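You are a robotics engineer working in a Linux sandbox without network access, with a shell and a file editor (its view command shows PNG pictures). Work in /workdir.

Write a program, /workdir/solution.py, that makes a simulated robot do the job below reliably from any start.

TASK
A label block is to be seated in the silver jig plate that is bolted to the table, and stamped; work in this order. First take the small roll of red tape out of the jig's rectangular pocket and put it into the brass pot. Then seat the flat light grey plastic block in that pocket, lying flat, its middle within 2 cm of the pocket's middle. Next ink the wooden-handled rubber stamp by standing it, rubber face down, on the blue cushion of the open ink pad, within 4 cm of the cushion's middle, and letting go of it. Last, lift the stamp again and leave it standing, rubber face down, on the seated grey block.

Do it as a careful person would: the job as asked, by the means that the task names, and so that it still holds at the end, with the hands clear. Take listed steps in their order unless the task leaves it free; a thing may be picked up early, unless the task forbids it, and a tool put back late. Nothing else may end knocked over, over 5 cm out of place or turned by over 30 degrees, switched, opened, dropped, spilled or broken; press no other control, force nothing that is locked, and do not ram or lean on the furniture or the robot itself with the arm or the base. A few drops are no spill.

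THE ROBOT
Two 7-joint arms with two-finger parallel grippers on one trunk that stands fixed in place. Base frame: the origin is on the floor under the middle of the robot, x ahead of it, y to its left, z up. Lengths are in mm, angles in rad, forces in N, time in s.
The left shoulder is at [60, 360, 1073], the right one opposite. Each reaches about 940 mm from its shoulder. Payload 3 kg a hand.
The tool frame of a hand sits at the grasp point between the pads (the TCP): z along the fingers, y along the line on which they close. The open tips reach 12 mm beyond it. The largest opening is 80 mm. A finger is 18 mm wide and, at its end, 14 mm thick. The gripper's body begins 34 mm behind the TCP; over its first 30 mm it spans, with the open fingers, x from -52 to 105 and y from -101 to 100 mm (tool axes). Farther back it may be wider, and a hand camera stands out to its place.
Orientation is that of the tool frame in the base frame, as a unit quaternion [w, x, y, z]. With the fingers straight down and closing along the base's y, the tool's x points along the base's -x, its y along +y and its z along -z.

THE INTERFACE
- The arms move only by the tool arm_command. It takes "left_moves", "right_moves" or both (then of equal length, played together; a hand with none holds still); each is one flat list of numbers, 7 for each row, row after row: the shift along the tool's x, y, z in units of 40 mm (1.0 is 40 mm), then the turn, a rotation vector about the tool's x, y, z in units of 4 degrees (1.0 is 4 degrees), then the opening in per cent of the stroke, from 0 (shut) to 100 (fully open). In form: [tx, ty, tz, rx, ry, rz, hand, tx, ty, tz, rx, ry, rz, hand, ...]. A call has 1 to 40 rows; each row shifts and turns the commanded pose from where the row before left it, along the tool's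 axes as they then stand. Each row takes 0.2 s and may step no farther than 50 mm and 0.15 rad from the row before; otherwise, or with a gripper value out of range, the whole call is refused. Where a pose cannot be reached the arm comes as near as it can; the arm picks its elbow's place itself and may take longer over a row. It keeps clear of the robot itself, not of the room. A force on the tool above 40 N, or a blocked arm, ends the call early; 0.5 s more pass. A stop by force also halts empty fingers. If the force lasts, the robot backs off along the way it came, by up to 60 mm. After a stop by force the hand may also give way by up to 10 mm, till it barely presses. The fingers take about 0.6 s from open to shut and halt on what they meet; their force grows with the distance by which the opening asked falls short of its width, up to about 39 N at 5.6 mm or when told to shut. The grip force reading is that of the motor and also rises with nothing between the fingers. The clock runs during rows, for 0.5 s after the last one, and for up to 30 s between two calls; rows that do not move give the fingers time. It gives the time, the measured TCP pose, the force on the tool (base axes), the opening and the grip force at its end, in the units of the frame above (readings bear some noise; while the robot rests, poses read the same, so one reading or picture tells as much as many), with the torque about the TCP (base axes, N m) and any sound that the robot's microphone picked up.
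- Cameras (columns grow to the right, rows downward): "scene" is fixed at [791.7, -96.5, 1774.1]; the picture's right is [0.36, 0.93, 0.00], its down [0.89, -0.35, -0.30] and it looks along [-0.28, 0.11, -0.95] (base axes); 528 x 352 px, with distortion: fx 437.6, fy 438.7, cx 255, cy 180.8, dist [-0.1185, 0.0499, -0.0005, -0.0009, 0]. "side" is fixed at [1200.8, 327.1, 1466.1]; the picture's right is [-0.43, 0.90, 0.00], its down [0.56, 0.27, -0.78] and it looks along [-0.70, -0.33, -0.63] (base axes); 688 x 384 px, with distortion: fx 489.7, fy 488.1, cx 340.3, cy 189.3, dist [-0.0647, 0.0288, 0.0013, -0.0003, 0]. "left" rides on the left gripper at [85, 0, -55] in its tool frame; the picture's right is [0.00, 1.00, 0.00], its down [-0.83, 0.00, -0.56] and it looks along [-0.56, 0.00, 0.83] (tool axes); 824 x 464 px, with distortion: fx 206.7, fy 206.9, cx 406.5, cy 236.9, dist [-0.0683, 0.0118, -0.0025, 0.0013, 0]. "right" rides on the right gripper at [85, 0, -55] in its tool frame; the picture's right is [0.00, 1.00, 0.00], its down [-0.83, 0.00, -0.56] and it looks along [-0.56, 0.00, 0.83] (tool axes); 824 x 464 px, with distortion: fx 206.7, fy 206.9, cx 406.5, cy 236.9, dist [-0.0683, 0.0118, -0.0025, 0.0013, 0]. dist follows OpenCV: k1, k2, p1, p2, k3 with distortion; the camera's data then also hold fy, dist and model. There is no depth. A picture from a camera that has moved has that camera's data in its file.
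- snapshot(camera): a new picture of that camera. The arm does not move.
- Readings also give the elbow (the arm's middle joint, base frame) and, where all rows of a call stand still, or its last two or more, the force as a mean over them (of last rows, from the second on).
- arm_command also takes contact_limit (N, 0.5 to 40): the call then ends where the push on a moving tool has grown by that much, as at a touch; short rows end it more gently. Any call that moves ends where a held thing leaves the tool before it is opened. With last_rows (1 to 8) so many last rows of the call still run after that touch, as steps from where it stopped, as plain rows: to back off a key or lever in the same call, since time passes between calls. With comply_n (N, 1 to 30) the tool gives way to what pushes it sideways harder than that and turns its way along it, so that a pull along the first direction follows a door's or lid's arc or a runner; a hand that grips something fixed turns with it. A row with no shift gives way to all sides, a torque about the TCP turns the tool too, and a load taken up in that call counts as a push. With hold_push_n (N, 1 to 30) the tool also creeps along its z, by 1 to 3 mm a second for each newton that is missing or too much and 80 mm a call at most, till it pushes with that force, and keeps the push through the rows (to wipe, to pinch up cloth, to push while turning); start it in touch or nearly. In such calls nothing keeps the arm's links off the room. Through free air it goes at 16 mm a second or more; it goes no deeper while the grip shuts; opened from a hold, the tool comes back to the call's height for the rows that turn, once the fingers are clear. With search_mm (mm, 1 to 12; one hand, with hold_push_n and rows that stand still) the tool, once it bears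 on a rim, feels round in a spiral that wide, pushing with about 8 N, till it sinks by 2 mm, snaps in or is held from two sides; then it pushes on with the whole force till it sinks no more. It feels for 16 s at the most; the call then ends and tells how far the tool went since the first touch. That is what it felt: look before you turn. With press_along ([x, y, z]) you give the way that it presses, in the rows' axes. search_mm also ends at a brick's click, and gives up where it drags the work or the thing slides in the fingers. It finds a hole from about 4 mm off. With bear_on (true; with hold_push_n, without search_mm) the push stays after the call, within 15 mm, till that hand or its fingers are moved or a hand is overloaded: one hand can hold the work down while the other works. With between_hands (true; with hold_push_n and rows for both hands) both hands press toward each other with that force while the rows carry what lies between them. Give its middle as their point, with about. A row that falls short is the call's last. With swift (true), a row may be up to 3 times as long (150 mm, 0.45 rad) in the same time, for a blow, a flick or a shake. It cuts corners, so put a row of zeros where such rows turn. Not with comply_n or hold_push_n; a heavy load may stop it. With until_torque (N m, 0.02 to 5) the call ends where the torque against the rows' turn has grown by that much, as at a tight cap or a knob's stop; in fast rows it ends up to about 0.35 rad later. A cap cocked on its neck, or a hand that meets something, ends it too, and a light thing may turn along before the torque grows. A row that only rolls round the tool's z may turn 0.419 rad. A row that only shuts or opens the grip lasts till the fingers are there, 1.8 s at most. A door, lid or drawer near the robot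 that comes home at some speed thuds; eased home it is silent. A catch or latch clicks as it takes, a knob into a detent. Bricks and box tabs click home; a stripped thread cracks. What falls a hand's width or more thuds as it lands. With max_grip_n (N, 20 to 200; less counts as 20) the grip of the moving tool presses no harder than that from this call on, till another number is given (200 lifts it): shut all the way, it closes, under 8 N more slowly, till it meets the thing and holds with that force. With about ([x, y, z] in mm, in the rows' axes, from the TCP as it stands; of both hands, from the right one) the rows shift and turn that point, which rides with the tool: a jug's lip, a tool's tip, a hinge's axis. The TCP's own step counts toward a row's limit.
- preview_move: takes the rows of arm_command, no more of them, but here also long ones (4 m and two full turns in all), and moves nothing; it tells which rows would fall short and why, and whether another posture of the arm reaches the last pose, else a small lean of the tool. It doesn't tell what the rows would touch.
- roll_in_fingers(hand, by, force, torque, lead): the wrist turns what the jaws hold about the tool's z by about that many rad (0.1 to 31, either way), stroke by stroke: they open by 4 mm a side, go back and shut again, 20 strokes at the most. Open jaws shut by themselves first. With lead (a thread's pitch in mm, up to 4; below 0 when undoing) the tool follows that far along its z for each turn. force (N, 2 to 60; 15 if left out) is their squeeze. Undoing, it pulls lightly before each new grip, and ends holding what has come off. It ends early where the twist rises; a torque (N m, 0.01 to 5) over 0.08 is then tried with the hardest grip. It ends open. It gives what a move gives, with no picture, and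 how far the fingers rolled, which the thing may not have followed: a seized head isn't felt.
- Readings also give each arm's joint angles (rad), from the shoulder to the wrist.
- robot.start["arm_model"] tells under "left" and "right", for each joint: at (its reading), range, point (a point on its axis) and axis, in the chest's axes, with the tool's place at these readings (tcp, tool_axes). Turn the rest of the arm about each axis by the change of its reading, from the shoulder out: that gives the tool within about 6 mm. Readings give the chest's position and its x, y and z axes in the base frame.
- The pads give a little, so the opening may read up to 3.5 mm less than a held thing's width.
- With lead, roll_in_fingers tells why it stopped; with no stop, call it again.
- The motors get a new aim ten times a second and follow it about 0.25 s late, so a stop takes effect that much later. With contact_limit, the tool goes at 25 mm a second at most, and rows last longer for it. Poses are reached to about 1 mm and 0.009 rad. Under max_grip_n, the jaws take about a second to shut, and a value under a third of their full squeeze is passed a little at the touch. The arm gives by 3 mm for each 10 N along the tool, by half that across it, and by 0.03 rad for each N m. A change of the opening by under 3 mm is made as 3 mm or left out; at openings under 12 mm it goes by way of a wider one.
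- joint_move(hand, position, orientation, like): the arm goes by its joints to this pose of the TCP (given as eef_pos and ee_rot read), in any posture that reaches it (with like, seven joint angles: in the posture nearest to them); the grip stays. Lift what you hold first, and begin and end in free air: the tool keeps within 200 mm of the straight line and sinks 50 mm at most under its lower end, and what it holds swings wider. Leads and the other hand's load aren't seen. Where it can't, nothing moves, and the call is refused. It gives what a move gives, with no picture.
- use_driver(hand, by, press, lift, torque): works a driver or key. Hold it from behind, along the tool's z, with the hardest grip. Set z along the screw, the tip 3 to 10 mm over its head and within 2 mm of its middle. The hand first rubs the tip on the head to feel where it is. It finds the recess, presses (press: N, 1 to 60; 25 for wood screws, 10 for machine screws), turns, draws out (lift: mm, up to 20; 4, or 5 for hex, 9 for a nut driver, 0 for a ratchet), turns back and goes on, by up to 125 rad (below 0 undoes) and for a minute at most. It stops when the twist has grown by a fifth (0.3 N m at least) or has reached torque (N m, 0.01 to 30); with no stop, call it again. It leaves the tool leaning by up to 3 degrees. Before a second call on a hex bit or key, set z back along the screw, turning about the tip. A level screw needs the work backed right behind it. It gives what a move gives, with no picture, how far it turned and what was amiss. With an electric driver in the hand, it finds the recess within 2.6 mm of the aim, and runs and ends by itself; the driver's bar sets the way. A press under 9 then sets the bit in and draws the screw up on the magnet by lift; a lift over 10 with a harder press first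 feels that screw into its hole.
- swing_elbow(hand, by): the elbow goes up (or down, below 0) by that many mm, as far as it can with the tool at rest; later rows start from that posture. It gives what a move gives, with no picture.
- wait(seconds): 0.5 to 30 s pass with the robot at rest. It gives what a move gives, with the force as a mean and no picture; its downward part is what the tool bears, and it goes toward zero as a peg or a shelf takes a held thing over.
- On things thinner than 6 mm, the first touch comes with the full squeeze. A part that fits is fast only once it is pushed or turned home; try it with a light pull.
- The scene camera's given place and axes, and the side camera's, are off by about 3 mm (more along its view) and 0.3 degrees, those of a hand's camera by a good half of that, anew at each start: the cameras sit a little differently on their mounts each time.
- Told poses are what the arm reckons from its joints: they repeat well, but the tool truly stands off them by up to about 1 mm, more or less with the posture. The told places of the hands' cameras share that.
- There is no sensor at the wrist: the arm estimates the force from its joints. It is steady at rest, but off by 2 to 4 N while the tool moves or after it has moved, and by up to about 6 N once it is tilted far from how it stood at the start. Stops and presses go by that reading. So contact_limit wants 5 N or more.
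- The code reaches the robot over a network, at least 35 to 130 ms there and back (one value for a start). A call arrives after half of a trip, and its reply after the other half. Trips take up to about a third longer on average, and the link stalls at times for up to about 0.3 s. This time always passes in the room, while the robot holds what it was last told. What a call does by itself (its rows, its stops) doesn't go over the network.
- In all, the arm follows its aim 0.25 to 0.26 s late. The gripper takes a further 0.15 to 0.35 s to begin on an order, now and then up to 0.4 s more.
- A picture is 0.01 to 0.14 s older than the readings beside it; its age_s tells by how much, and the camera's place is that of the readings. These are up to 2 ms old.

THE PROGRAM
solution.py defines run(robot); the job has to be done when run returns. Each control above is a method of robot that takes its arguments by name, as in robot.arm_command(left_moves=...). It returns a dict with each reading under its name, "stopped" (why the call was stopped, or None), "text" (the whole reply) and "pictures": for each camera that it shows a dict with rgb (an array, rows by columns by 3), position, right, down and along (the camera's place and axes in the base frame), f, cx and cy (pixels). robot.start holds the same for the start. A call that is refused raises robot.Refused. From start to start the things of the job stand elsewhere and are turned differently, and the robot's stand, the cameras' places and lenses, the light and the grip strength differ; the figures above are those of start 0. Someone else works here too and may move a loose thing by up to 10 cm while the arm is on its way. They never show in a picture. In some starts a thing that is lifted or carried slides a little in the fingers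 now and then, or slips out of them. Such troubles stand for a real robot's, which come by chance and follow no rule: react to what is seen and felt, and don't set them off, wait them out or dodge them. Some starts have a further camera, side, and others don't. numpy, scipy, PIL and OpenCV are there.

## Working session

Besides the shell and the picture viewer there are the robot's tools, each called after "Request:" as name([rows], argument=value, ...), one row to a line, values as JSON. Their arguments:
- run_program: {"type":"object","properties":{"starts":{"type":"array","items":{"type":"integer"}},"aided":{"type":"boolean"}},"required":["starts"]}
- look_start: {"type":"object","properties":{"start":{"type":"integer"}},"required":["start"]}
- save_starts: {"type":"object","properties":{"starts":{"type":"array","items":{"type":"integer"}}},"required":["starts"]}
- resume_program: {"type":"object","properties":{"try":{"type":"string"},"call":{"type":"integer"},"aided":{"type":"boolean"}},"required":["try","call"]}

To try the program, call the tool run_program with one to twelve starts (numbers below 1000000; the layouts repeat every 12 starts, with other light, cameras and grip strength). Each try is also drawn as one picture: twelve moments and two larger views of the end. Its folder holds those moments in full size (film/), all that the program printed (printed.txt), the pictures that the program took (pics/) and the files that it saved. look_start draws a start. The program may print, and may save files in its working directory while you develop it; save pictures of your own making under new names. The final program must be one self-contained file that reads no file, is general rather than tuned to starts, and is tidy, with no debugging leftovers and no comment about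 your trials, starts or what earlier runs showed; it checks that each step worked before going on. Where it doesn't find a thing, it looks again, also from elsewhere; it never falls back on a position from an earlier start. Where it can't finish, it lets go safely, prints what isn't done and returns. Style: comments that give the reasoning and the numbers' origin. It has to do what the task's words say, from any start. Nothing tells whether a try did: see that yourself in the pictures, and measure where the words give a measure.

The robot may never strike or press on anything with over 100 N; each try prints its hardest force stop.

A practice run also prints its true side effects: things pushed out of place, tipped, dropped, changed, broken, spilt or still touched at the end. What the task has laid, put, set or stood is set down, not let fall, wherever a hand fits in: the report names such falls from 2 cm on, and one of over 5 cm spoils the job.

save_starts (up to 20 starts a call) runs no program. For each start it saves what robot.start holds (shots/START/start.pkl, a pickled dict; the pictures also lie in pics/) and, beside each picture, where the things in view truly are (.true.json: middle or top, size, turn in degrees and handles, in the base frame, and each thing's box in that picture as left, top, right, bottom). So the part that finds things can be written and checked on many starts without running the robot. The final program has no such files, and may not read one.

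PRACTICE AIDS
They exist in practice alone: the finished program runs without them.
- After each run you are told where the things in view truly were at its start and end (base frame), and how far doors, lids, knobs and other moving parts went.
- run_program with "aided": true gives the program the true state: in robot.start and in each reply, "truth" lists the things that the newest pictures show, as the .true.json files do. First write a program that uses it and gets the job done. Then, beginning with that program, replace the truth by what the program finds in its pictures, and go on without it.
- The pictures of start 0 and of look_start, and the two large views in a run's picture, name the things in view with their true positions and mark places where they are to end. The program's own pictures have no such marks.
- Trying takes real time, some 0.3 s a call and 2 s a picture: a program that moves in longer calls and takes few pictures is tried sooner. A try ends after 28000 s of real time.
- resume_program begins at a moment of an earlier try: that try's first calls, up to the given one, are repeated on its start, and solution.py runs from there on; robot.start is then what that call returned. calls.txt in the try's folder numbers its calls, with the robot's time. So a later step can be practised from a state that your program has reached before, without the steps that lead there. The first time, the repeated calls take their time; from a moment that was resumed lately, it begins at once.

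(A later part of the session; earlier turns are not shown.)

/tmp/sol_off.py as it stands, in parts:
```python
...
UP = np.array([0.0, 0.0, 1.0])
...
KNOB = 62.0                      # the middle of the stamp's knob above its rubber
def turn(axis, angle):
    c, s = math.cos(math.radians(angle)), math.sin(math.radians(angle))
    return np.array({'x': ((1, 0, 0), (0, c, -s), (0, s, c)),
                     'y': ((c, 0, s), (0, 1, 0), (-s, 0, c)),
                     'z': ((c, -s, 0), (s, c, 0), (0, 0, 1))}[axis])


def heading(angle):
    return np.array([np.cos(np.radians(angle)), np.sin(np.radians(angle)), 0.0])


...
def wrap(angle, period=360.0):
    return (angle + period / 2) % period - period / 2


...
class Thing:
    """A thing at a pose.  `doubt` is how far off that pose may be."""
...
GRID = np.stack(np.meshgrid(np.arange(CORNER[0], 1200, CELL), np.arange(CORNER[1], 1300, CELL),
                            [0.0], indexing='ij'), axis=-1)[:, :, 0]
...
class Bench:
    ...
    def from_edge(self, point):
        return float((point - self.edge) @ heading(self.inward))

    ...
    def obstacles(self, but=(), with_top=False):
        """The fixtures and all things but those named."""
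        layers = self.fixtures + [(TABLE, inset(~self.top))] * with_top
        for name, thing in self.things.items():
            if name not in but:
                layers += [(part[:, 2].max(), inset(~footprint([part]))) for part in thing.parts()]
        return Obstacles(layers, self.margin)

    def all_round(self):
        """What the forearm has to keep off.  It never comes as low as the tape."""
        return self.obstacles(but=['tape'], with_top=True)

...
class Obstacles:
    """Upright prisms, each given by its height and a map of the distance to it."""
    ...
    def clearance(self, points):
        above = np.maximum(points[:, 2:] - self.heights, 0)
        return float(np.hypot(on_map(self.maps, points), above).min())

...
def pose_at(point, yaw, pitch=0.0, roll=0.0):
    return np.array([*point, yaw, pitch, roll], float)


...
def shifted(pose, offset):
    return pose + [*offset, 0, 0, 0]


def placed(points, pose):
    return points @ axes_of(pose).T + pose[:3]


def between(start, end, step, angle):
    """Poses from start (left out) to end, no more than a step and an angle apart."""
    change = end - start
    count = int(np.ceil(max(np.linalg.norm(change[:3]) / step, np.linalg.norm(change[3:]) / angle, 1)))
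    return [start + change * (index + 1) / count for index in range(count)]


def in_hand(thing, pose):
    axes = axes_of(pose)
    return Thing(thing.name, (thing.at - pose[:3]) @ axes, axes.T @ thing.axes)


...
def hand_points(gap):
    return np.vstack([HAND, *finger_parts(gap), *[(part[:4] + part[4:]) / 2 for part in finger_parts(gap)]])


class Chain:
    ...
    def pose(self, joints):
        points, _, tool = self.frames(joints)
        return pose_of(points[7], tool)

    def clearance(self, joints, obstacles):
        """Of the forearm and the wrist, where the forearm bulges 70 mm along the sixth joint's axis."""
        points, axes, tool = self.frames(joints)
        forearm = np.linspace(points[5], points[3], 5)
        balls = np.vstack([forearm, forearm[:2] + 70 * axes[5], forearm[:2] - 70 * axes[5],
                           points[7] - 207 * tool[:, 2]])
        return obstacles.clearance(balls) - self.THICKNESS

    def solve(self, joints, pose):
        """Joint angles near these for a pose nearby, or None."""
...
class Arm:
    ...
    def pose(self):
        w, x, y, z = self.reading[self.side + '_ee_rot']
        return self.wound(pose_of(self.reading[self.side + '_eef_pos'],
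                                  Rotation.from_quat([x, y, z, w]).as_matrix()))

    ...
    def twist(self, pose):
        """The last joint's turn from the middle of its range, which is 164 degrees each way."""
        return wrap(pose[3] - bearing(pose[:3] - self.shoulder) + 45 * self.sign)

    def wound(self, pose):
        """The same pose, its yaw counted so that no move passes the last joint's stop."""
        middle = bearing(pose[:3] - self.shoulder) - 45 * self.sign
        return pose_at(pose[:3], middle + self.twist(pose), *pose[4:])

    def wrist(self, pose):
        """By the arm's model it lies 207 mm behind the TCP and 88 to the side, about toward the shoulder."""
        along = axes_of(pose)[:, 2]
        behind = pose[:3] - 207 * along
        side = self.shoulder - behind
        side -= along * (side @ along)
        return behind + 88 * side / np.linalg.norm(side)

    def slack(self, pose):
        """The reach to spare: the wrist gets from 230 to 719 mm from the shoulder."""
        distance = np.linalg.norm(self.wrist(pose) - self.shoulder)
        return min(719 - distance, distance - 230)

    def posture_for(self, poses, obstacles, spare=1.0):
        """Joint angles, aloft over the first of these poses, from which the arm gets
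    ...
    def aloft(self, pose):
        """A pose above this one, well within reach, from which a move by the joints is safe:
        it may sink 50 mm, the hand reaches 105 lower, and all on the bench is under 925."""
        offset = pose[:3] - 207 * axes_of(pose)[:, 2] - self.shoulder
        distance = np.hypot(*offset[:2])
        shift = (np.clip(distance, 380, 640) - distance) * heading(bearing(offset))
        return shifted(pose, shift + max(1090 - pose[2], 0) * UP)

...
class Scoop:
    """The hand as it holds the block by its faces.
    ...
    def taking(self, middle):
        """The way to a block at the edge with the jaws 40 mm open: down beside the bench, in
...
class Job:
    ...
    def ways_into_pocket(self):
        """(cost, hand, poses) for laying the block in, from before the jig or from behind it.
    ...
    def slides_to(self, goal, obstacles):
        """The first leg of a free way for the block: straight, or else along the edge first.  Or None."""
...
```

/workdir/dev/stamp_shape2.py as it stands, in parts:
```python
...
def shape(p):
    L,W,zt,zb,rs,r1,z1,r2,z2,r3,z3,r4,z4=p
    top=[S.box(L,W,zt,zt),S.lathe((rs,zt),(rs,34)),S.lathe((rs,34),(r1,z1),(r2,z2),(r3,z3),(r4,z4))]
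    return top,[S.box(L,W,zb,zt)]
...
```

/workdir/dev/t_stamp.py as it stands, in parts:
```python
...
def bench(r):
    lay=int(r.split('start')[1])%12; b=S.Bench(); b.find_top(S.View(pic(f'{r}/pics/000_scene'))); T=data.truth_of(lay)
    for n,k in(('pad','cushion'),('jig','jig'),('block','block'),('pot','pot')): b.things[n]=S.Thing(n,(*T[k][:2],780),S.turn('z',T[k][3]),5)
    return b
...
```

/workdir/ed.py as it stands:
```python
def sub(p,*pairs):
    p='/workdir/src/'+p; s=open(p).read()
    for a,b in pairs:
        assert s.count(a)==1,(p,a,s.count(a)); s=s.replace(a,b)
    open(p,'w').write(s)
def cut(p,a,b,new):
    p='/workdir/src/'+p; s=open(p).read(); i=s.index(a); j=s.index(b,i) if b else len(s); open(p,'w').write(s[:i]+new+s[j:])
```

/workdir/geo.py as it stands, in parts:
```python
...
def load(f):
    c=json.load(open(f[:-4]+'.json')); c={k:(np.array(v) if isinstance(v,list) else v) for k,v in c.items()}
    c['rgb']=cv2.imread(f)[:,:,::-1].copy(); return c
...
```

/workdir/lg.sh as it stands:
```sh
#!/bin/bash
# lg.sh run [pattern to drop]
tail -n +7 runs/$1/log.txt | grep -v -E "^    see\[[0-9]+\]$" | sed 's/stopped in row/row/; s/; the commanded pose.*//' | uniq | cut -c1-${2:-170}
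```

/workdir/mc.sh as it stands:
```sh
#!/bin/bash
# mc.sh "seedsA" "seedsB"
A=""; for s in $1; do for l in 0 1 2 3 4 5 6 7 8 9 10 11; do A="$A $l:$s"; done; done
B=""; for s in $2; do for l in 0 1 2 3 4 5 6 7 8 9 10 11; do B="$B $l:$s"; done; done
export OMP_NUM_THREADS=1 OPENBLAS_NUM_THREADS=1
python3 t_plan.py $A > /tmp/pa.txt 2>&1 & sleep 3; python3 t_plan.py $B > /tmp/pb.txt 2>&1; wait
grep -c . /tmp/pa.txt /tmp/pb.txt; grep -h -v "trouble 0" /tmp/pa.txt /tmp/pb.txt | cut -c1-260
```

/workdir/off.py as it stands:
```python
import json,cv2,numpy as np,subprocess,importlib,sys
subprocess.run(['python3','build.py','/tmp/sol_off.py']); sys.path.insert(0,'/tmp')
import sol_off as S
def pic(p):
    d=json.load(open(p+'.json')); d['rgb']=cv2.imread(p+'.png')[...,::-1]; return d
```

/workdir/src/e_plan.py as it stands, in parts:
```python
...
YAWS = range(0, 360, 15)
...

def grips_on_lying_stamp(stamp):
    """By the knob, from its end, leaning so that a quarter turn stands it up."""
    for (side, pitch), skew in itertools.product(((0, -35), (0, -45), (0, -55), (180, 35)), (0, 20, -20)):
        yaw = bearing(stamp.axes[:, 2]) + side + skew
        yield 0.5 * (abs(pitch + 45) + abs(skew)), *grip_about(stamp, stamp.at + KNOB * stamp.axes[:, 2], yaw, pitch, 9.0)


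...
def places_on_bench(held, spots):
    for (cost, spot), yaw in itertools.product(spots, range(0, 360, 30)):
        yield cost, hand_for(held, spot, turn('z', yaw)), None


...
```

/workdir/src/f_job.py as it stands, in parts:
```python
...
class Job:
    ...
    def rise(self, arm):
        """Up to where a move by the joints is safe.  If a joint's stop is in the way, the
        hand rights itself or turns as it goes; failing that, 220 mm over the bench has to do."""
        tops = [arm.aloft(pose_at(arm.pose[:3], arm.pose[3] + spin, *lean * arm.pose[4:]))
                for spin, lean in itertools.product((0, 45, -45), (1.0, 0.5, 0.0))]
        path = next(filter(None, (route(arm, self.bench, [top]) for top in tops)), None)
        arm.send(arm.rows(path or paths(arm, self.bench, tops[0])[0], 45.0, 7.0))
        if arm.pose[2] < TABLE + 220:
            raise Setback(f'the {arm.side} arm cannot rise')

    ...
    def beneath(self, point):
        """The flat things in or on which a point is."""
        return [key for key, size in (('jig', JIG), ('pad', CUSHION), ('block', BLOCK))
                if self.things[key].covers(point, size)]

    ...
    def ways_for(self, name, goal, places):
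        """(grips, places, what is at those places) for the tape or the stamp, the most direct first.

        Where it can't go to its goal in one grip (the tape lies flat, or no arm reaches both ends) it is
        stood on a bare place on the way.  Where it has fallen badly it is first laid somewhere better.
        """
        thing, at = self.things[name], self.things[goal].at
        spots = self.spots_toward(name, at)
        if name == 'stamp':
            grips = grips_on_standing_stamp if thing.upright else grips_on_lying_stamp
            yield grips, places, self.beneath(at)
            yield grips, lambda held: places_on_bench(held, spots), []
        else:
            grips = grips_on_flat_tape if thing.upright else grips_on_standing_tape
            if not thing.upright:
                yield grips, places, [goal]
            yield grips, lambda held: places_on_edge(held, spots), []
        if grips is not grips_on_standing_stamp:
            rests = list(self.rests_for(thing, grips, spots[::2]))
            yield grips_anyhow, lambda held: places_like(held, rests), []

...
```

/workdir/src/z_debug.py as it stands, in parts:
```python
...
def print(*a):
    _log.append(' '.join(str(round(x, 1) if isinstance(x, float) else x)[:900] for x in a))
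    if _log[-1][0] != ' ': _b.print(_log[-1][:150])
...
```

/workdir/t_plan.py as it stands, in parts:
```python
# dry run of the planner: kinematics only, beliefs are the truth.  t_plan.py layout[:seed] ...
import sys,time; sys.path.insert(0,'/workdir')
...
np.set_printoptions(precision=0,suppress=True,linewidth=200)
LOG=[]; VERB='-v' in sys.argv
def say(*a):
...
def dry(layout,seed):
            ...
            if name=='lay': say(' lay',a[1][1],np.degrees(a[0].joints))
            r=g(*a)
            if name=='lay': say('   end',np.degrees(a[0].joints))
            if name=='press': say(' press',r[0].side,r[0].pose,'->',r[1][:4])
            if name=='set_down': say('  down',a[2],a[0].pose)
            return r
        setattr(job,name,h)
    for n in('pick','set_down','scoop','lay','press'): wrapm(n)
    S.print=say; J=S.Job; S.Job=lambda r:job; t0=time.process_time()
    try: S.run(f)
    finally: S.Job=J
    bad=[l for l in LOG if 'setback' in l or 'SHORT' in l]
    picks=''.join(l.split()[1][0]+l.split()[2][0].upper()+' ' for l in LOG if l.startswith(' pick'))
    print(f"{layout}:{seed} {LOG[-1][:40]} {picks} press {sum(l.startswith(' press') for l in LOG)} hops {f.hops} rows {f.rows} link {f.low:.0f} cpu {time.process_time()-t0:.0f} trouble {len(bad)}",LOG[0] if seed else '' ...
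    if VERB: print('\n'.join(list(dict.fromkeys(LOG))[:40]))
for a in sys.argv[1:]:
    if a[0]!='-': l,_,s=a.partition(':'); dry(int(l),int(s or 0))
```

```bash
cd /workdir; export OMP_NUM_THREADS=1; python3 - <<'E'
s=open('t_plan.py').read()
s=s.replace("    S.print=say; J=S.Job;","    if HOOK: HOOK(job,f)\n    S.print=say; J=S.Job;")
s=s.replace("LOG=[]; VERB","HOOK=None; LOG=[]; VERB")
s=s.replace("for a in sys.argv[1:]:\n    if a[0]","for a in sys.argv[1:]*(__name__=='__main__'):\n    if a[0]")
open('t_plan.py','w').write(s)
E
cat > /tmp/h1.py <<'E'
import sys; sys.path.insert(0,'/workdir')
import t_plan as P; from t_plan import S,np,cv2
import traceback
def hook(job,f):
    g=job.fetch_block
    def h():
        b=job.bench
        ways=list(job.ways_into_pocket()); print('ways',[(round(c),h.arm.side,h.side,np.round(h.angles)) for c,h,_ in ways])
        block=b.things['block']; obstacles,all_round=b.obstacles(but=['block']),b.all_round()
        axes=S.turn('z',block.yaw+S.wrap(b.inward+90-block.yaw,180))
        foot=block.at+S.heading(b.inward)*(40-26-b.from_edge(block.at))
        for off in range(-200,410,30):
            goal=S.Thing('block',foot+off*S.heading(b.inward+90),axes); leg=job.slides_to(goal,obstacles); out=[]
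            for arm in job.arms:
                for side in(1,-1):
                    t=S.Scoop(arm,side,b.inward,25).taking(goal.at); sl=min(arm.slack(p) for p in t)
                    if sl>0: out.append((arm.side,side,round(sl),round(obstacles.clearance(S.placed(S.hand_points(40),t[4]))),bool(arm.posture_for(t,all_round)),[bool(arm.posture_for(t+l,all_round)) for c,hh,l in ways if hh.arm is arm and hh.side==side]))
            print(off,goal.at,leg and round(leg[0]),out)
        try: g()
        except S.Setback: traceback.print_exc()
        raise SystemExit
    job.fetch_block=h
P.HOOK=hook; P.dry(*map(int,sys.argv[1].split(':')))
E
python3 /tmp/h1.py 5:300 2>&1 | cut -c1-220; python3 /tmp/h1.py 5:303 2>&1 | cut -c1-220
```

```text
Traceback (most recent call last):
  File "/tmp/h1.py", line 19, in h
    try: g()
         ~^^
  File "/tmp/sol_off.py", line 1713, in fetch_block
    hand, laying = self.bring_block_to_edge()
                   ~~~~~~~~~~~~~~~~~~~~~~~~^^
  File "/tmp/sol_off.py", line 1672, in bring_block_to_edge
    arm, end = self.press(goal, (0.0, 8 * np.sign(goal.axes[:, 1] @ heading(bench.inward))))
               ~~~~~~~~~~^^^^^^^^^^^^^^^^^^^^^^^^^^^^^^^^^^^^^^^^^^^^^^^^^^^^^^^^^^^^^^^^^^^
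  File "/workdir/t_plan.py", line 85, in h
    r=g(*a)
  File "/tmp/sol_off.py", line 1635, in press
    arm, pose, (gap, change) = self.hover_over(plan, *['block'] * (not self.block_on_jig()))
                               ~~~~~~~~~~~~~~~^^^^^^^^^^^^^^^^^^^^^^^^^^^^^^^^^^^^^^^^^^^^^^
  File "/tmp/sol_off.py", line 1427, in hover_over
    arm, poses, note = plan()
                       ~~~~^^
  File "/tmp/sol_off.py", line 1633, in plan
    return self.choose(options, 40, ['block', 'jig'], lift=HOVER, then=lambda pose, note: [pose + note[1]])
           ~~~~~~~~~~~^^^^^^^^^^^^^^^^^^^^^^^^^^^^^^^^^^^^^^^^^^^^^^^^^^^^^^^^^^^^^^^^^^^^^^^^^^^^^^^^^^^^^
  File "/tmp/sol_off.py", line 1417, in choose
    raise Setback('no pose of a hand is free and in reach')
sol_off.Setback: no pose of a hand is free and in reach
ways [(49, 'right', 1, array([ 45.,   0., -36.])), (57, 'right', 1, array([ 45.,   0., -28.])), (39, 'right', -1, array([225.,   0.,  36.])), (47, 'right', -1, array([225.,   0.,  28.]))]
-200 [ 177. -550.  780.] None []
-170 [ 198. -529.  780.] None [('left', 1, 3, 0, False, []), ('left', -1, 3, 0, False, [])]
-140 [ 220. -508.  780.] None [('left', 1, 21, 0, False, []), ('left', -1, 21, 0, False, [])]
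-110 [ 241. -486.  780.] None [('left', 1, 39, 0, False, []), ('left', -1, 39, 0, False, [])]
-80 [ 262. -465.  780.] None [('left', 1, 55, 0, False, []), ('left', -1, 55, 0, False, [])]
-50 [ 283. -444.  780.] None [('left', 1, 71, 0, False, []), ('left', -1, 71, 0, False, [])]
-20 [ 304. -423.  780.] 20 [('left', 1, 85, 0, False, []), ('left', -1, 85, 0, False, [])]
10 [ 326. -402.  780.] 20 [('left', 1, 99, 0, True, []), ('left', -1, 99, 0, False, [])]
40 [ 347. -380.  780.] 20 [('left', 1, 111, 7, True, []), ('left', -1, 111, 7, False, [])]
70 [ 368. -359.  780.] 20 [('left', 1, 122, 39, True, []), ('left', -1, 122, 39, False, [])]
100 [ 389. -338.  780.] 20 [('left', 1, 132, 53, True, []), ('left', -1, 132, 53, False, [])]
130 [ 411. -317.  780.] 20 [('left', 1, 140, 68, True, []), ('left', -1, 140, 68, False, [])]
160 [ 432. -295.  780.] 20 [('right', 1, 19, 74, True, [True, True]), ('right', -1, 19, 74, True, [True, True]), ('left', 1, 148, 74, True, []), ('left', -1, 148, 74, False, [])]
190 [ 453. -274.  780.] None [('right', 1, 47, 73, True, [True, True]), ('right', -1, 47, 77, True, [True, True]), ('left', 1, 153, 73, True, []), ('left', -1, 153, 77, False, [])]
220 [ 474. -253.  780.] None [('right', 1, 75, 56, True, [True, True]), ('right', -1, 75, 56, True, [True, True]), ('left', 1, 158, 56, False, []), ('left', -1, 158, 56, False, [])]
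250 [ 495. -232.  780.] None [('right', 1, 103, 45, True, [True, True]), ('right', -1, 103, 45, True, [True, True]), ('left', 1, 161, 45, False, []), ('left', -1, 161, 45, False, [])]
280 [ 517. -211.  780.] None [('right', 1, 132, 25, True, [True, True]), ('right', -1, 132, 25, True, [True, True]), ('left', 1, 163, 25, False, []), ('left', -1, 163, 25, False, [])]
310 [ 538. -189.  780.] None [('right', 1, 160, 5, True, [True, True]), ('right', -1, 160, 5, True, [True, True]), ('left', 1, 163, 5, False, []), ('left', -1, 163, 5, False, [])]
340 [ 559. -168.  780.] None [('right', 1, 189, 0, True, [True, True]), ('right', -1, 189, 0, True, [True, True]), ('left', 1, 164, 0, False, []), ('left', -1, 164, 0, False, [])]
370 [ 580. -147.  780.] None [('right', 1, 218, 0, True, [True, True]), ('right', -1, 218, 0, True, [True, True]), ('left', 1, 164, 0, False, []), ('left', -1, 164, 0, False, [])]
400 [ 601. -126.  780.] None [('right', 1, 223, 20, True, [True, True]), ('right', -1, 223, 20, True, [True, True]), ('left', 1, 164, 20, False, []), ('left', -1, 164, 20, False, [])]
Traceback (most recent call last):
  File "/tmp/h1.py", line 19, in h
    try: g()
         ~^^
  File "/tmp/sol_off.py", line 1713, in fetch_block
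    hand, laying = self.bring_block_to_edge()
                   ~~~~~~~~~~~~~~~~~~~~~~~~^^
  File "/tmp/sol_off.py", line 1666, in bring_block_to_edge
    goal, hand, laying = self.station()
                         ~~~~~~~~~~~~^^
  File "/tmp/sol_off.py", line 1619, in station
    raise Setback('the block has no free way to the edge')
sol_off.Setback: the block has no free way to the edge
ways [(49, 'right', 1, array([ 45.,   0., -36.])), (57, 'right', 1, array([ 45.,   0., -28.])), (39, 'right', -1, array([225.,   0.,  36.])), (47, 'right', -1, array([225.,   0.,  28.]))]
-200 [ 183. -544.  780.] None []
-170 [ 204. -523.  780.] None [('left', 1, 8, 0, False, []), ('left', -1, 8, 0, False, [])]
-140 [ 225. -502.  780.] None [('left', 1, 26, 0, False, []), ('left', -1, 26, 0, False, [])]
-110 [ 247. -481.  780.] None [('left', 1, 43, 0, False, []), ('left', -1, 43, 0, False, [])]
-80 [ 268. -460.  780.] None [('left', 1, 60, 0, False, []), ('left', -1, 60, 0, False, [])]
-50 [ 289. -438.  780.] None [('left', 1, 75, 0, False, []), ('left', -1, 75, 0, False, [])]
-20 [ 310. -417.  780.] 20 [('left', 1, 89, 0, False, []), ('left', -1, 89, 0, False, [])]
10 [ 331. -396.  780.] 20 [('left', 1, 102, 0, True, []), ('left', -1, 102, 0, False, [])]
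40 [ 353. -375.  780.] 20 [('left', 1, 114, 14, True, []), ('left', -1, 114, 14, False, [])]
70 [ 374. -353.  780.] 20 [('left', 1, 125, 44, True, []), ('left', -1, 125, 44, False, [])]
100 [ 395. -332.  780.] 20 [('left', 1, 134, 58, True, []), ('left', -1, 134, 58, False, [])]
130 [ 416. -311.  780.] 20 [('left', 1, 142, 54, True, []), ('left', -1, 142, 54, False, [])]
160 [ 437. -290.  780.] None [('right', 1, 27, 39, True, [True, True]), ('right', -1, 27, 39, True, [True, True]), ('left', 1, 149, 39, True, []), ('left', -1, 149, 39, False, [])]
190 [ 459. -269.  780.] None [('right', 1, 54, 7, True, [True, True]), ('right', -1, 54, 7, True, [True, True]), ('left', 1, 155, 7, True, []), ('left', -1, 155, 7, False, [])]
220 [ 480. -247.  780.] None [('right', 1, 83, 0, True, [True, True]), ('right', -1, 83, 0, True, [True, True]), ('left', 1, 159, 0, False, []), ('left', -1, 159, 0, False, [])]
250 [ 501. -226.  780.] None [('right', 1, 111, 0, True, [True, True]), ('right', -1, 111, 0, True, [True, True]), ('left', 1, 161, 0, False, []), ('left', -1, 161, 0, False, [])]
280 [ 522. -205.  780.] None [('right', 1, 139, 0, True, [True, True]), ('right', -1, 139, 0, True, [True, True]), ('left', 1, 163, 0, False, []), ('left', -1, 163, 0, False, [])]
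310 [ 543. -184.  780.] None [('right', 1, 168, 0, True, [True, True]), ('right', -1, 168, 0, True, [True, True]), ('left', 1, 164, 0, False, []), ('left', -1, 164, 0, False, [])]
340 [ 565. -163.  780.] None [('right', 1, 197, 11, True, [True, True]), ('right', -1, 197, 11, True, [True, True]), ('left', 1, 164, 11, False, []), ('left', -1, 164, 11, False, [])]
370 [ 586. -141.  780.] None [('right', 1, 226, 38, True, [True, True]), ('right', -1, 226, 38, True, [True, True]), ('left', 1, 164, 38, False, []), ('left', -1, 164, 38, False, [])]
400 [ 607. -120.  780.] None [('right', 1, 216, 53, True, [True, True]), ('right', -1, 216, 48, True, [True, True]), ('left', 1, 164, 53, False, []), ('left', -1, 164, 48, False, [])]
```

```bash
cd /workdir; ./mc.sh "306 308 310" "307 309 311" > /tmp/mc2.txt 2>&1; cut -c1-130 /tmp/mc2.txt | head -3; grep -h -v "trouble 0" /tmp/pa.txt /tmp/pb.txt | sed 's/mixed {.*}//' | cut -c1-250
```

```text
/tmp/pa.txt:36
/tmp/pb.txt:36
0:306 All done. tL tL tL sL sL  press 2 hops 3 rows 560 link 19 cpu 11 trouble 2 mixed {'pad': array([721., 446.]), 'jig': array([
0:306 All done. tL tL tL sL sL  press 2 hops 3 rows 560 link 19 cpu 11 trouble 2  A setback: no hand can take the stamp on.
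1:306 Not done: inking the stamp; standing the tR tL  press 2 hops 2 rows 427 link 43 cpu 12 trouble 10  A setback: no hand can take the stamp on.
4:306 Not done: inking the stamp; standing the tR tL  press 2 hops 2 rows 439 link 32 cpu 6 trouble 10  A setback: no hand can take the stamp on.
5:306 Not done: seating the block in the jig;  tR tR  press 0 hops 0 rows 597 link 41 cpu 8 trouble 10  A setback: no pose of a hand is free and in reach.
7:306 Not done: inking the stamp; standing the tR tR  press 2 hops 2 rows 364 link 28 cpu 8 trouble 10  A setback: no hand can take the stamp on.
8:306 Not done: inking the stamp; standing the tR tR  press 2 hops 3 rows 337 link 42 cpu 9 trouble 10  A setback: no hand can take the stamp on.
9:306 Not done: inking the stamp; standing the tR tR  press 2 hops 5 rows 358 link 27 cpu 14 trouble 10  A setback: no hand can take the stamp on.
10:306 Not done: inking the stamp; standing the tR tR  press 2 hops 3 rows 340 link 41 cpu 14 trouble 10  A setback: no hand can take the stamp on.
11:306 Not done: inking the stamp; standing the tR tL  press 2 hops 1 rows 429 link 29 cpu 6 trouble 10  A setback: no hand can take the stamp on.
4:308 Not done: inking the stamp; standing the tR tL  press 2 hops 4 rows 420 link 28 cpu 10 trouble 10  A setback: no hand can take the stamp on.
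11:308 Not done: inking the stamp; standing the tR tR  press 2 hops 3 rows 367 link 20 cpu 7 trouble 10  A setback: no hand can take the stamp on.
4:310 Not done: inking the stamp; standing the tR tR  press 2 hops 3 rows 362 link 13 cpu 8 trouble 10  A setback: no hand can take the stamp on.
5:310 Not done: seating the block in the jig;  tR tR  press 0 hops 0 rows 619 link 35 cpu 7 trouble 10  A setback: the block has no free way to the edge.
7:310 Not done: inking the stamp; standing the tR tR  press 2 hops 2 rows 347 link 38 cpu 9 trouble 10  A setback: no hand can take the stamp on.
11:310 Not done: inking the stamp; standing the tR tR  press 2 hops 2 rows 348 link 41 cpu 6 trouble 10  A setback: no hand can take the stamp on.
2:307 All done. tR tL sR sR  press 2 hops 3 rows 525 link 46 cpu 16 trouble 2  A setback: no hand can take the tape on.
4:307 Not done: putting the tape into the pot; tR  press 0 hops 1 rows 135 link 15 cpu 9 trouble 10  A setback: no hand can take the tape on.
2:309 Not done: seating the block in the jig;  tR tL  press 1 hops 1 rows 410 link 42 cpu 9 trouble 31     FELL SHORT right [ 609. -300.  968.] [  59.   32.  -69.  114. -123.  -35.   48.] A setback: the right arm cannot rise.
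```

```bash
cd /workdir; python3 - <<'E'
import glob,re,numpy as np
for r in sorted(glob.glob('runs/02[0-9]_*')+glob.glob('runs/01[5-9]_*')):
    try: L=open(r+'/log.txt').read().split('\n')
    except: continue
    last={}; ctx=''; touched=set()
    for l in L:
        if l.startswith('  >'):
            ctx=l.split()[1]; 
            if ctx=='transfer': cur=l.split()[4]
            if ctx=='pick': touched.add(cur)
            if ctx=='scoop': touched.add('block')
        if 'rub dz' in l:
            v=np.array(re.search(r'\[(.*)\]',l)[1].split(),float)
            if 'block' in last: last['block']=last['block']+[v[0],v[1],0]
        m=re.match(r'\s+true (\w+) \[(.*?)\]',l)
        if m:
            c=np.array(m[2].split(),float); n=m[1]
            if n in last and n not in touched and np.linalg.norm((c-last[n])[:2])>15: print(r[5:],n,last[n],c,round(np.linalg.norm(c-last[n])),ctx)
            last[n]=c
E
```

```text
015_start5 block [ 353. -408.  786.] [ 433. -296.  786.] 138 press
018_start7 block [616. -56. 786.] [ 639. -112.  786.] 61 
018_start7 block [ 639. -112.  786.] [617. -57. 786.] 59 
018_start7 block [617. -57. 786.] [ 639. -112.  786.] 59 
018_start7 block [ 639. -112.  786.] [617. -56. 786.] 60 
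018_start7 block [617. -56. 786.] [ 640. -113.  786.] 61 
018_start7 block [ 640. -113.  786.] [634. -99. 786.] 15 
019_start7 block [ 645. -117.  786.] [ 663. -142.  786.] 31 
019_start7 block [ 663. -142.  786.] [ 664. -102.  786.] 40 
019_start7 block [ 664. -102.  786.] [ 642. -112.  786.] 24 
020_start0 block [630. -14. 786.] [572. -15. 786.] 58 press
020_start7 block [ 639. -114.  786.] [615. -56. 786.] 63 press
020_start9 block [597. 117. 786.] [576. 144. 786.] 34 press
021_start11 block [647. -63. 786.] [665. -19. 786.] 48 press
021_start4 block [668.  33. 786.] [664. -27. 786.] 60 press
021_start7 pot [778.  60. 820.] [766.  50. 820.] 16 set_down
022_start14 block [564.1  88.8 786. ] [563. 145. 786.] 56 press
022_start16 block [614.4  32.3 786. ] [611.  88. 786.] 56 press
022_start17 block [ 434.4 -294.7  786. ] [ 497. -268.  786.] 68 press
022_start17 pad [ 560. -189.  794.] [ 575. -176.  794.] 20 press
022_start19 stamp [735. -59. 819.] [781. -75. 796.] 54 settle_block
023_start19 stamp [737. -61. 819.] [779. -75. 796.] 50 lay
025_start31 block [614.1 -45.1 786. ] [634. -24. 786.] 29 press
025_start32 block [565.2 -46.5 786. ] [576. -93. 786.] 48 press
```

```bash
cd /workdir; export OMP_NUM_THREADS=1; cat > /tmp/h2.py <<'E'
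import sys,itertools; sys.path.insert(0,'/workdir')
import t_plan as P; from t_plan import S,np,cv2
def hook(job,f):
    g=job.lay
    def h(arm,poses):
        print('range',np.degrees(arm.chain.low),np.degrees(arm.chain.high))
        print([(round(c),h.arm.side,h.side,np.round(h.angles)) for c,h,_ in job.ways_into_pocket()])
        print('q0',np.degrees(arm.joints)); g(arm,poses); print(arm.pose,np.degrees(arm.joints))
        for spin,lean in itertools.product((0,45,-45),(1.,.5,0.)):
            top=arm.aloft(S.pose_at(arm.pose[:3],arm.pose[3]+spin,*lean*arm.pose[4:])); q=arm.joints; out=[]
            for p in S.between(arm.pose,top,40,10):
                q2=arm.chain.solve(q,p)
                if q2 is None: out.append('none'); break
                out.append(np.degrees(q2)[[2,4,5]]); q=q2
            print(spin,lean,*out)
        raise SystemExit
    job.lay=h
P.HOOK=hook; P.dry(*map(int,sys.argv[1].split(':')))
E
python3 /tmp/h2.py 2:301 2>&1 | cut -c1-220; grep -n "swing_elbow" -r dev/*.py dev/src_v1 | head
```

```text
range [-164.  -99. -164.    6. -164.  -33. -209.] [164.  99. 164. 174. 164. 179. 119.]
[(27, 'right', 1, array([-90.,   0., -28.])), (49, 'right', 1, array([ 90.,   0., -36.])), (57, 'right', 1, array([ 90.,   0., -28.])), (17, 'right', -1, array([90.,  0., 28.])), (39, 'right', -1, array([270.,   0.,  36.
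q0 [  29.   36.   19.  115. -121.   55.   55.]
[ 609. -300.  887.   90.   -0.   28.] [  45.   31.  -52.  121. -110.  -24.   31.]
0 1.0 [ -60. -117.  -29.] [ -67. -121.  -33.] [ -72. -125.  -38.] [ -76. -129.  -42.] [ -80. -131.  -46.] [ -83. -133.  -51.]
0 0.5 [ -62. -118.  -33.] [ -67. -123.  -41.] [ -71. -127.  -48.] [ -74. -130.  -56.] [ -75. -132.  -63.] [ -76. -133.  -70.]
0 0.0 [ -63. -120.  -37.] [ -67. -125.  -48.] [ -70. -129.  -58.] [ -71. -131.  -68.] [ -71. -133.  -78.] [ -70. -133.  -88.]
45 1.0 [ -54. -115.  -29.] [ -56. -119.  -34.] [ -56. -123.  -40.] [ -56. -126.  -47.] [ -56. -128.  -54.] [ -55. -129.  -62.]
45 0.5 [ -57. -117.  -33.] [ -59. -123.  -41.] [ -60. -127.  -50.] [ -60. -131.  -57.] [ -60. -134.  -65.] [ -59. -136.  -73.]
45 0.0 [ -59. -119.  -37.] [ -61. -125.  -48.] [ -62. -130.  -58.] [ -62. -134.  -68.] [ -61. -138.  -77.] [ -61. -141.  -86.]
-45 1.0 [ -65. -118.  -30.] [ -75. -122.  -37.] [ -83. -125.  -44.] [ -88. -127.  -52.] [ -92. -129.  -60.] [ -95. -130.  -67.]
-45 0.5 [ -66. -120.  -34.] [ -74. -124.  -44.] [ -79. -126.  -53.] [ -83. -128.  -62.] [ -85. -129.  -71.] [ -87. -129.  -79.]
-45 0.0 [ -66. -121.  -38.] [ -73. -125.  -50.] [ -76. -127.  -62.] [ -78. -128.  -72.] [ -78. -128.  -82.] [ -78. -126.  -92.]
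```

```bash
cd /workdir; ./lg.sh 022_start14 150 | grep -B8 -A6 -m1 "cannot rise"; sed -n 1,3p runs/022_start14/calls.txt | cut -c1-200; python3 - <<'E'
import pickle,numpy as np
np.set_printoptions(precision=0,suppress=True,linewidth=200)
C=pickle.load(open('runs/022_start14/calls.pkl','rb')) if __import__('os').path.exists('runs/022_start14/calls.pkl') else []
for n,k,kw,r in C:
    if 'right_joint angles' in r and 75<n<100: print(n,k,np.array(r['right_eef_pos']),np.degrees(r['right_joint angles']))
E
```

```text
    rub dz 0.2 by [  1.3 -40.1   1.9]
      true block [565. 111. 786.] yaw -90 tilt 0  [91]
    see[91] | block e[-0.8 -1. ] 0.2d ±6
  > scoop [91] t=155 right -1
      hop right off 5
  > lay [104] t=183 right [ 669.4 -300.1  857.3   90.1    0.    28. ]
    touch [107] short by [0.4 0.3 8.3]
  > settle_block [114] t=200
A setback: the right arm does not get through: it cannot rise.
  > survey [117] t=204
A setback: the right arm does not get through: it cannot rise.
  > survey [120] t=207
A setback: the right arm does not get through: it cannot rise.
  > survey [123] t=210
A setback: the right arm does not get through: it cannot rise.
1 0.1 s snapshot
2 1.1 s arm_command
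3 1.2 s snapshot
```

```bash
cd /workdir; cp solution.py /tmp/sol_keep.py; cat > solution.py <<'E'
import numpy as np
np.set_printoptions(precision=0,suppress=True,linewidth=200)
def show(r): print(np.array(r['right_eef_pos']),np.degrees(r['right_joint angles']),np.array(r['right_elbow']),r['stopped'])
def run(robot):
    show(robot.start)
    for by in (60,200):
        try:
            r=robot.swing_elbow(hand='right',by=by); show(r); print(r['text'][:300])
        except robot.Refused as e: print('refused',e)
E
```

```text
(no output)
```

Request:
resume_program(try="022_start14", call=114, aided=true)

```text
start 14: the program ran to its end; ended at 202 s after 2 calls; force stops 0; side effects: none; picture: runs/026_start14/film.png
truly, at the start (base frame, mm): insulating tape middle [667.0, -285.0, 799.0], turned 95.0 degrees; brass oil pot middle [808.0, -105.0, 820.0], turned -163.0 degrees; plastic test coupon middle [619.0, 90.0, 786.0], turned -90.0 degrees; pocket of the coupon jig top [660.0, -300.0, 790.0], turned -90.0 degrees; rubber stamp middle [754.0, 98.0, 819.0], turned -101.0 degrees; ink pad top [687.0, 263.0, 794.0], turned 67.0 degrees; ink pad middle [653.0, 277.0, 788.0], turned 67.0 degrees; spindle tool middle [899.0, 273.0, 849.0], turned 43.0 degrees; spindle shaft middle [878.0, 500.0, 854.0], turned to 0.0 degrees (shut 0.0, open 360.0); drill bit collet middle [878.0, 543.0, 854.0], turned 88.0 degrees; green start button middle [590.0, -685.0, 873.0], slid to -0.0 (shut 0.0, open 5.0)
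truly, at the end (base frame, mm): insulating tape middle [804.0, -105.0, 815.0], turned -179.0 degrees; brass oil pot middle [806.0, -105.0, 820.0], turned -163.0 degrees; plastic test coupon middle [661.0, -299.0, 796.0], turned -90.0 degrees; pocket of the coupon jig top [660.0, -300.0, 790.0], turned -90.0 degrees; rubber stamp middle [754.0, 98.0, 819.0], turned -101.0 degrees; ink pad top [687.0, 263.0, 794.0], turned 67.0 degrees; spindle cord middle [791.0, -367.0, 607.0]; spindle plug middle [680.0, -584.0, 700.0], turned 180.0 degrees; green start button middle [590.0, -685.0, 873.0], slid to -0.0 (shut 0.0, open 5.0); speed dial middle [720.0, -720.0, 874.0], turned to 90.0 degrees (shut 0.0, open 270.0)
truly, parts that move: spindle shaft turns from 0 (shut) to 360 (open) degrees: 0 at the start, 0 to 0 on the way, 0 at the end; green start button slides from 0 (shut) to 5 (open) mm: -0 at the start, -0 to -0 on the way, -0 at the end; red stop button slides from 0 (shut) to 5 (open) mm: -0 at the start, -0 to -0 on the way, -0 at the end; vacuum valve lever turns from 0 (shut) to 90 (open) degrees: 0 at the start, 0 to 0 on the way, 0 at the end; speed dial turns from 0 (shut) to 270 (open) degrees: 90 at the start, 90 to 90 on the way, 90 at the end
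[ 609. -301.  886.] [  44.   31.  -51.  121. -110.  -23.   31.] [ 252. -263. 1319.] None
[ 609. -300.  887.] [  38.   28.  -43.  118. -121.  -20.   41.] [ 254. -280. 1323.] None
time_s: 200.9
left_eef_pos: [354.9, 628.9, 1149.9]
left_ee_rot: [0.0, -0.176, 0.984, 0.002]
left_force: [2.1, 2.5, 0.3]
left_ft_torque: [-0.16, 0.34, 0.12]
left_finger_gap: 66.0
left_grasp_force: 0.1
left_joint angles: [-0.304, -0.545, -0.361, 2.367, -0.194, 1.295, -0.209]
left_elbow: [-42.0, 359.1,
[ 609. -300.  887.] [  38.   28.  -43.  118. -121.  -20.   41.] [ 254. -280. 1323.] None
time_s: 201.8
left_eef_pos: [354.9, 628.9, 1149.9]
left_ee_rot: [0.0, -0.176, 0.984, 0.002]
left_force: [2.1, 2.7, 0.1]
left_ft_torque: [-0.17, 0.33, 0.12]
left_finger_gap: 66.0
left_grasp_force: 0.1
left_joint angles: [-0.304, -0.545, -0.361, 2.367, -0.194, 1.295, -0.209]
left_elbow: [-42.0, 359.1,
```

```bash
cd /workdir; export OMP_NUM_THREADS=1; python3 - <<'E'
from ed import sub,cut
sub('f_job.py',('''        """Up to where a move by the joints is safe.  If a joint's stop is in the way, the
        hand rights itself or turns as it goes; failing that, 220 mm over the bench has to do."""
        tops = [arm.aloft(pose_at(arm.pose[:3], arm.pose[3] + spin, *lean * arm.pose[4:]))
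                for spin, lean in itertools.product((0, 45, -45), (1.0, 0.5, 0.0))]
''','''        """Up to where a move by the joints is safe.  If a joint's stop is in the way, the hand
        leans less or more, or turns, as it goes; failing that, 220 mm over the bench has to do."""
        tops = [arm.aloft(pose_at(arm.pose[:3], arm.pose[3] + spin, *np.clip(lean * arm.pose[4:], -65, 65)))
                for spin, lean in itertools.product((0, 45, -45), (1.0, 0.5, 0.0, 1.5, 2.5))]
'''),
('''            yield grips, places, self.beneath(at)
            yield grips, lambda held: places_on_bench(held, spots), []
''','''            for grips in (grips, grips_askew_on_stamp) if thing.upright else (grips,):
                yield grips, places, self.beneath(at)
                yield grips, lambda held: places_on_bench(held, spots), []
'''),
('''        if grips is not grips_on_standing_stamp:
''','''        if name == 'tape' or not thing.upright:
'''))
sub('e_plan.py',('''def grips_on_lying_stamp(stamp):''','''def grips_askew_on_stamp(stamp):
    """The same with the closing line tipped too, which turns the wide gripper edgewise to a
    tall neighbour.  Up to 25 degrees both pads still meet the knob, above its neck."""
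    for yaw, pitch, roll in itertools.product(YAWS, (0, 15, -15, 30, -30, 45, -45), (12, -12, 25, -25)):
        pose = pose_at(stamp.at + (KNOB - 2) * UP, yaw, pitch, roll)
        yield 0.3 * abs(pitch) + 0.6 * abs(roll), pose, in_hand(stamp, pose)


def grips_on_lying_stamp(stamp):'''))
E
(python3 t_plan.py 2:301 2:309 1:305 2:305 1:306 8:306 > /tmp/a.txt 2>&1 & sleep 2; python3 t_plan.py 4:308 11:308 4:310 7:310 4:306 4:303 > /tmp/b.txt 2>&1; wait); cat /tmp/a.txt /tmp/b.txt | sed "s/mixed {.*'stamp'//" | cut -c1-220
```

```text
2:301 All done. tR tR sL sL  press 2 hops 5 rows 498 link 59 cpu 13 trouble 0 : array([737., 107.])}
2:309 All done. tR tL sR sR  press 2 hops 3 rows 537 link 42 cpu 10 trouble 0 : array([ 742., -132.])}
1:305 All done. tR tL sL sL  press 2 hops 5 rows 540 link 20 cpu 12 trouble 2 : array([852.,  63.])} A setback: no hand can take the stamp on.
2:305 Not done: inking the stamp; standing the tR tL  press 2 hops 1 rows 429 link 25 cpu 11 trouble 10 : array([852.,  13.])} A setback: no hand can take the stamp on.
1:306 All done. tR tL sL sL  press 2 hops 3 rows 566 link 24 cpu 9 trouble 0 : array([879.,  52.])}
8:306 All done. tR tR sL sL  press 2 hops 4 rows 479 link 23 cpu 9 trouble 0 : array([879.,  52.])}
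4:308 All done. tR tL sL sL  press 2 hops 4 rows 582 link 19 cpu 10 trouble 0 : array([904.,  60.])}
11:308 Not done: inking the stamp; standing the tR tR  press 2 hops 3 rows 367 link 20 cpu 9 trouble 10 : array([904.,  10.])} A setback: no hand can take the stamp on.
4:310 Not done: inking the stamp; standing the tR tR  press 2 hops 3 rows 362 link 13 cpu 10 trouble 10 : array([921.,  68.])} A setback: no hand can take the stamp on.
7:310 Not done: inking the stamp; standing the tR tR  press 2 hops 2 rows 347 link 38 cpu 11 trouble 10 : array([921., -32.])} A setback: no hand can take the stamp on.
4:306 Not done: inking the stamp; standing the tR tL  press 2 hops 2 rows 439 link 32 cpu 9 trouble 10 : array([929., 102.])} A setback: no hand can take the stamp on.
4:303 All done. tR tR tL sL sL  press 2 hops 7 rows 580 link 32 cpu 14 trouble 2 : array([873.,  89.])} A setback: no hand can take the stamp on.
```

```bash
cd /workdir; export OMP_NUM_THREADS=1; cat > /tmp/h3.py <<'E'
import sys,itertools; sys.path.insert(0,'/workdir')
import t_plan as P; from t_plan import S,np,cv2
def hook(job,f):
    arm=job.arms[1]; ob=job.bench.all_round()
    for pitch in (0,30,45,55,-45,-55,-62,-70,-78):
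        for d in range(960,700,-3):
            p=arm.wound(S.pose_at((*(arm.shoulder+d*S.heading(-25))[:2],840),-25+180*(pitch<0),pitch))
            if min(arm.slack(p),arm.slack(S.shifted(p,60*S.UP)))>5: break
        print(pitch,d,'twist',round(arm.twist(p)),'wrist z',round(arm.wrist(p)[2]),'low',round(S.placed(S.hand_points(60),p)[:,2].min()),arm.posture_for([S.shifted(p,60*S.UP),p],S.Obstacles([(780,np.zeros(S.GRID.shape[:2]))],0)) is not None)
    raise SystemExit
P.HOOK=hook; P.dry(0,0)
E
python3 /tmp/h3.py
```

```text
0 801 twist 45 wrist z 1047 low 828 True
30 885 twist 45 wrist z 975 low 825 True
45 906 twist 45 wrist z 924 low 805 True
55 909 twist 45 wrist z 887 low 787 True
-45 906 twist -135 wrist z 924 low 825 True
-55 909 twist -135 wrist z 887 low 823 True
-62 903 twist -135 wrist z 859 low 815 True
-70 894 twist -135 wrist z 828 low 806 False
-78 888 twist -135 wrist z 969 low 787 False
```

```bash
cd /workdir; for r in 021_start4 021_start11 020_start9 025_start31 022_start17 022_start16; do echo == $r; ./lg.sh $r 110 | sed -n '/| jig e/,/> scoop/p' | grep -v "hop\|jig e" | head -14; done
```

```text
== 021_start4
  > survey [12] t=12
    see[13] | pad e[2.  6.6] -1.0d ±14 | pot e[2.3 5.8] ±14 | tape e[2.5 6.6] ±15 | stamp e[3.8 5.7] -1.4d ±14
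  > transfer [13] t=12 tape pot
    see[16] | tape e[-0.2  0.5] ±5
    see[21] | tape e[-1.1  1.6] ±5
  > pick [22] t=42 right [ 703.5 -225.9  811.5  150.    30.     0. ]
  > set_down [26] t=49 right
      true tape [800. -50. 837.] yaw 58 tilt 90  [29]
    hold tape  err [-0.4  0.4 -1.2] tilt 90 true 90
    touch [31] short by [-0.3  0.1  3.7]
      true tape [798. -53. 811.] yaw 60 tilt 90  [34]
    see[34] | tape e[0.7 0.2] ±5 LYING
  > transfer [34] t=60 tape pot
    see[39] | tape e[-0.6 -0.1] ±5 LYING
== 021_start11
  > survey [12] t=12
  > transfer [13] t=12 tape pot
    see[16] | tape e[ 0.4 -0.5] ±5
    see[19] | tape e[ 0.1 -0.1] ±5
  > pick [20] t=30 right [ 714.1 -239.1  811.5    0.    30.     0. ]
  > set_down [24] t=37 right
      true tape [699.  50. 837.] yaw 91 tilt 90  [27]
    hold tape  err [-0.1  0.5 -0.8] tilt 90 true 90
    touch [29] short by [0.9 0.3 5.7]
      true tape [701.  47. 811.] yaw 90 tilt 90  [32]
    see[32] | tape e[ 0.1 -1.2] ±5 LYING
  > transfer [32] t=50 tape pot
    see[37] | tape e[ 1.2 -1.4] ±5 LYING
  > pick [38] t=67 left [702.2  45.6 837.  -90.1   0.    0. ]
== 020_start9
  > survey [8] t=10
  > transfer [9] t=10 tape pot
    see[12] | tape e[-6.2 -0.6] ±5
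  > pick [13] t=22 right [ 660.9 -280.8  811.5  -15.    30.     0. ]
  > set_down [17] t=29 right
      true tape [625. -74. 830.] yaw 29 tilt 90  [20]
    hold tape  err [-0.1  0.2  6.8] tilt 90 true 90
    touch [22] short by [ 0.4 -0.1 12.1]
      true tape [620. -79. 811.] yaw 30 tilt 90  [25]
    see[25] | tape e[-0.4 -0.7] ±5 LYING
  > transfer [25] t=41 tape pot
    see[30] | tape e[-3.4 -1.4] ±5 LYING
  > pick [31] t=58 left [616.6 -80.4 837.   29.2   0.    0. ]
  > set_down [35] t=65 left
== 025_start31
  > survey [12] t=13
    see[13] | block e[1.4 1.1] -0.1d ±12 | pot e[2.6 1.2] ±12 | tape e[ 1.9 -0.4] ±12
  > transfer [13] t=13 tape pot
    see[16] | tape e[-0.3 -0.6] ±5
  > pick [17] t=27 right [ 704.8 -318.9  811.4  -15.    30.     0. ]
  > set_down [21] t=35 right
      true tape [674.  25. 837.] yaw -119 tilt 90  [24]
    hold tape  err [ 0.4 -0.6 -0.2] tilt 90 true 90
    touch [26] short by [1.2 0.1 4.7]
      true tape [679.  31. 811.] yaw -121 tilt 90  [29]
    see[29] | tape e[ 0.4 -0.1] ±5 LYING
  > transfer [29] t=48 tape pot
    see[34] | tape e[0.  0.4] ±5 LYING
  > pick [35] t=65 left [ 679.    31.4  837.  -120.3    0.     0. ]
== 022_start17
  > survey [12] t=10
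  > transfer [13] t=10 tape pot
    see[18] | tape e[ 1.6 -0. ] ±5
    see[21] | tape e[1.  0.5] ±5
  > pick [22] t=30 right [ 255.5 -611.1  811.4   60.    30.     0. ]
  > set_down [26] t=37 right
      true tape [ 450. -600.  838.] yaw -177 tilt 90  [29]
    hold tape moved [ 0.2 -0.   2.3] -0.1d err [ 0.1  2.6 -2. ] tilt 90 true 90
      true tape [ 475. -577.  837.] yaw -179 tilt 90  [32]
    hold tape  err [-0.3  2.  -1.3] tilt 90 true 90
    touch [34] short by [-0.1 -0.9  3.8]
      true tape [ 472. -578.  811.] yaw 180 tilt 90  [37]
    see[37] | tape e[-1.9  2.5] ±5 LYING
  > transfer [37] t=54 tape pot
== 022_start16
  > survey [12] t=13
    see[13] | pad e[ 0.4 -1.5] 1.0d ±12 | stamp e[ 1.1 -1.3] 0.6d ±11
  > transfer [13] t=13 tape pot
    see[16] | tape e[0.7 0.5] ±5
    see[21] | tape e[-2.1  0.7] ±5
  > pick [22] t=41 right [ 702.8 -226.1  811.4  165.    30.     0. ]
  > set_down [26] t=49 right
      true tape [801.  25. 835.] yaw 91 tilt 90  [29]
    hold tape  err [-1.6  0.9  0.4] tilt 90 true 90
    touch [31] short by [ 0.5 -0.6  5.8]
      true tape [802.  17. 811.] yaw 90 tilt 90  [34]
    see[34] | tape e[ 0.7 -0.2] ±5 LYING
  > transfer [34] t=60 tape pot
    see[41] | tape e[-0.3 -0.8] ±5 LYING
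```

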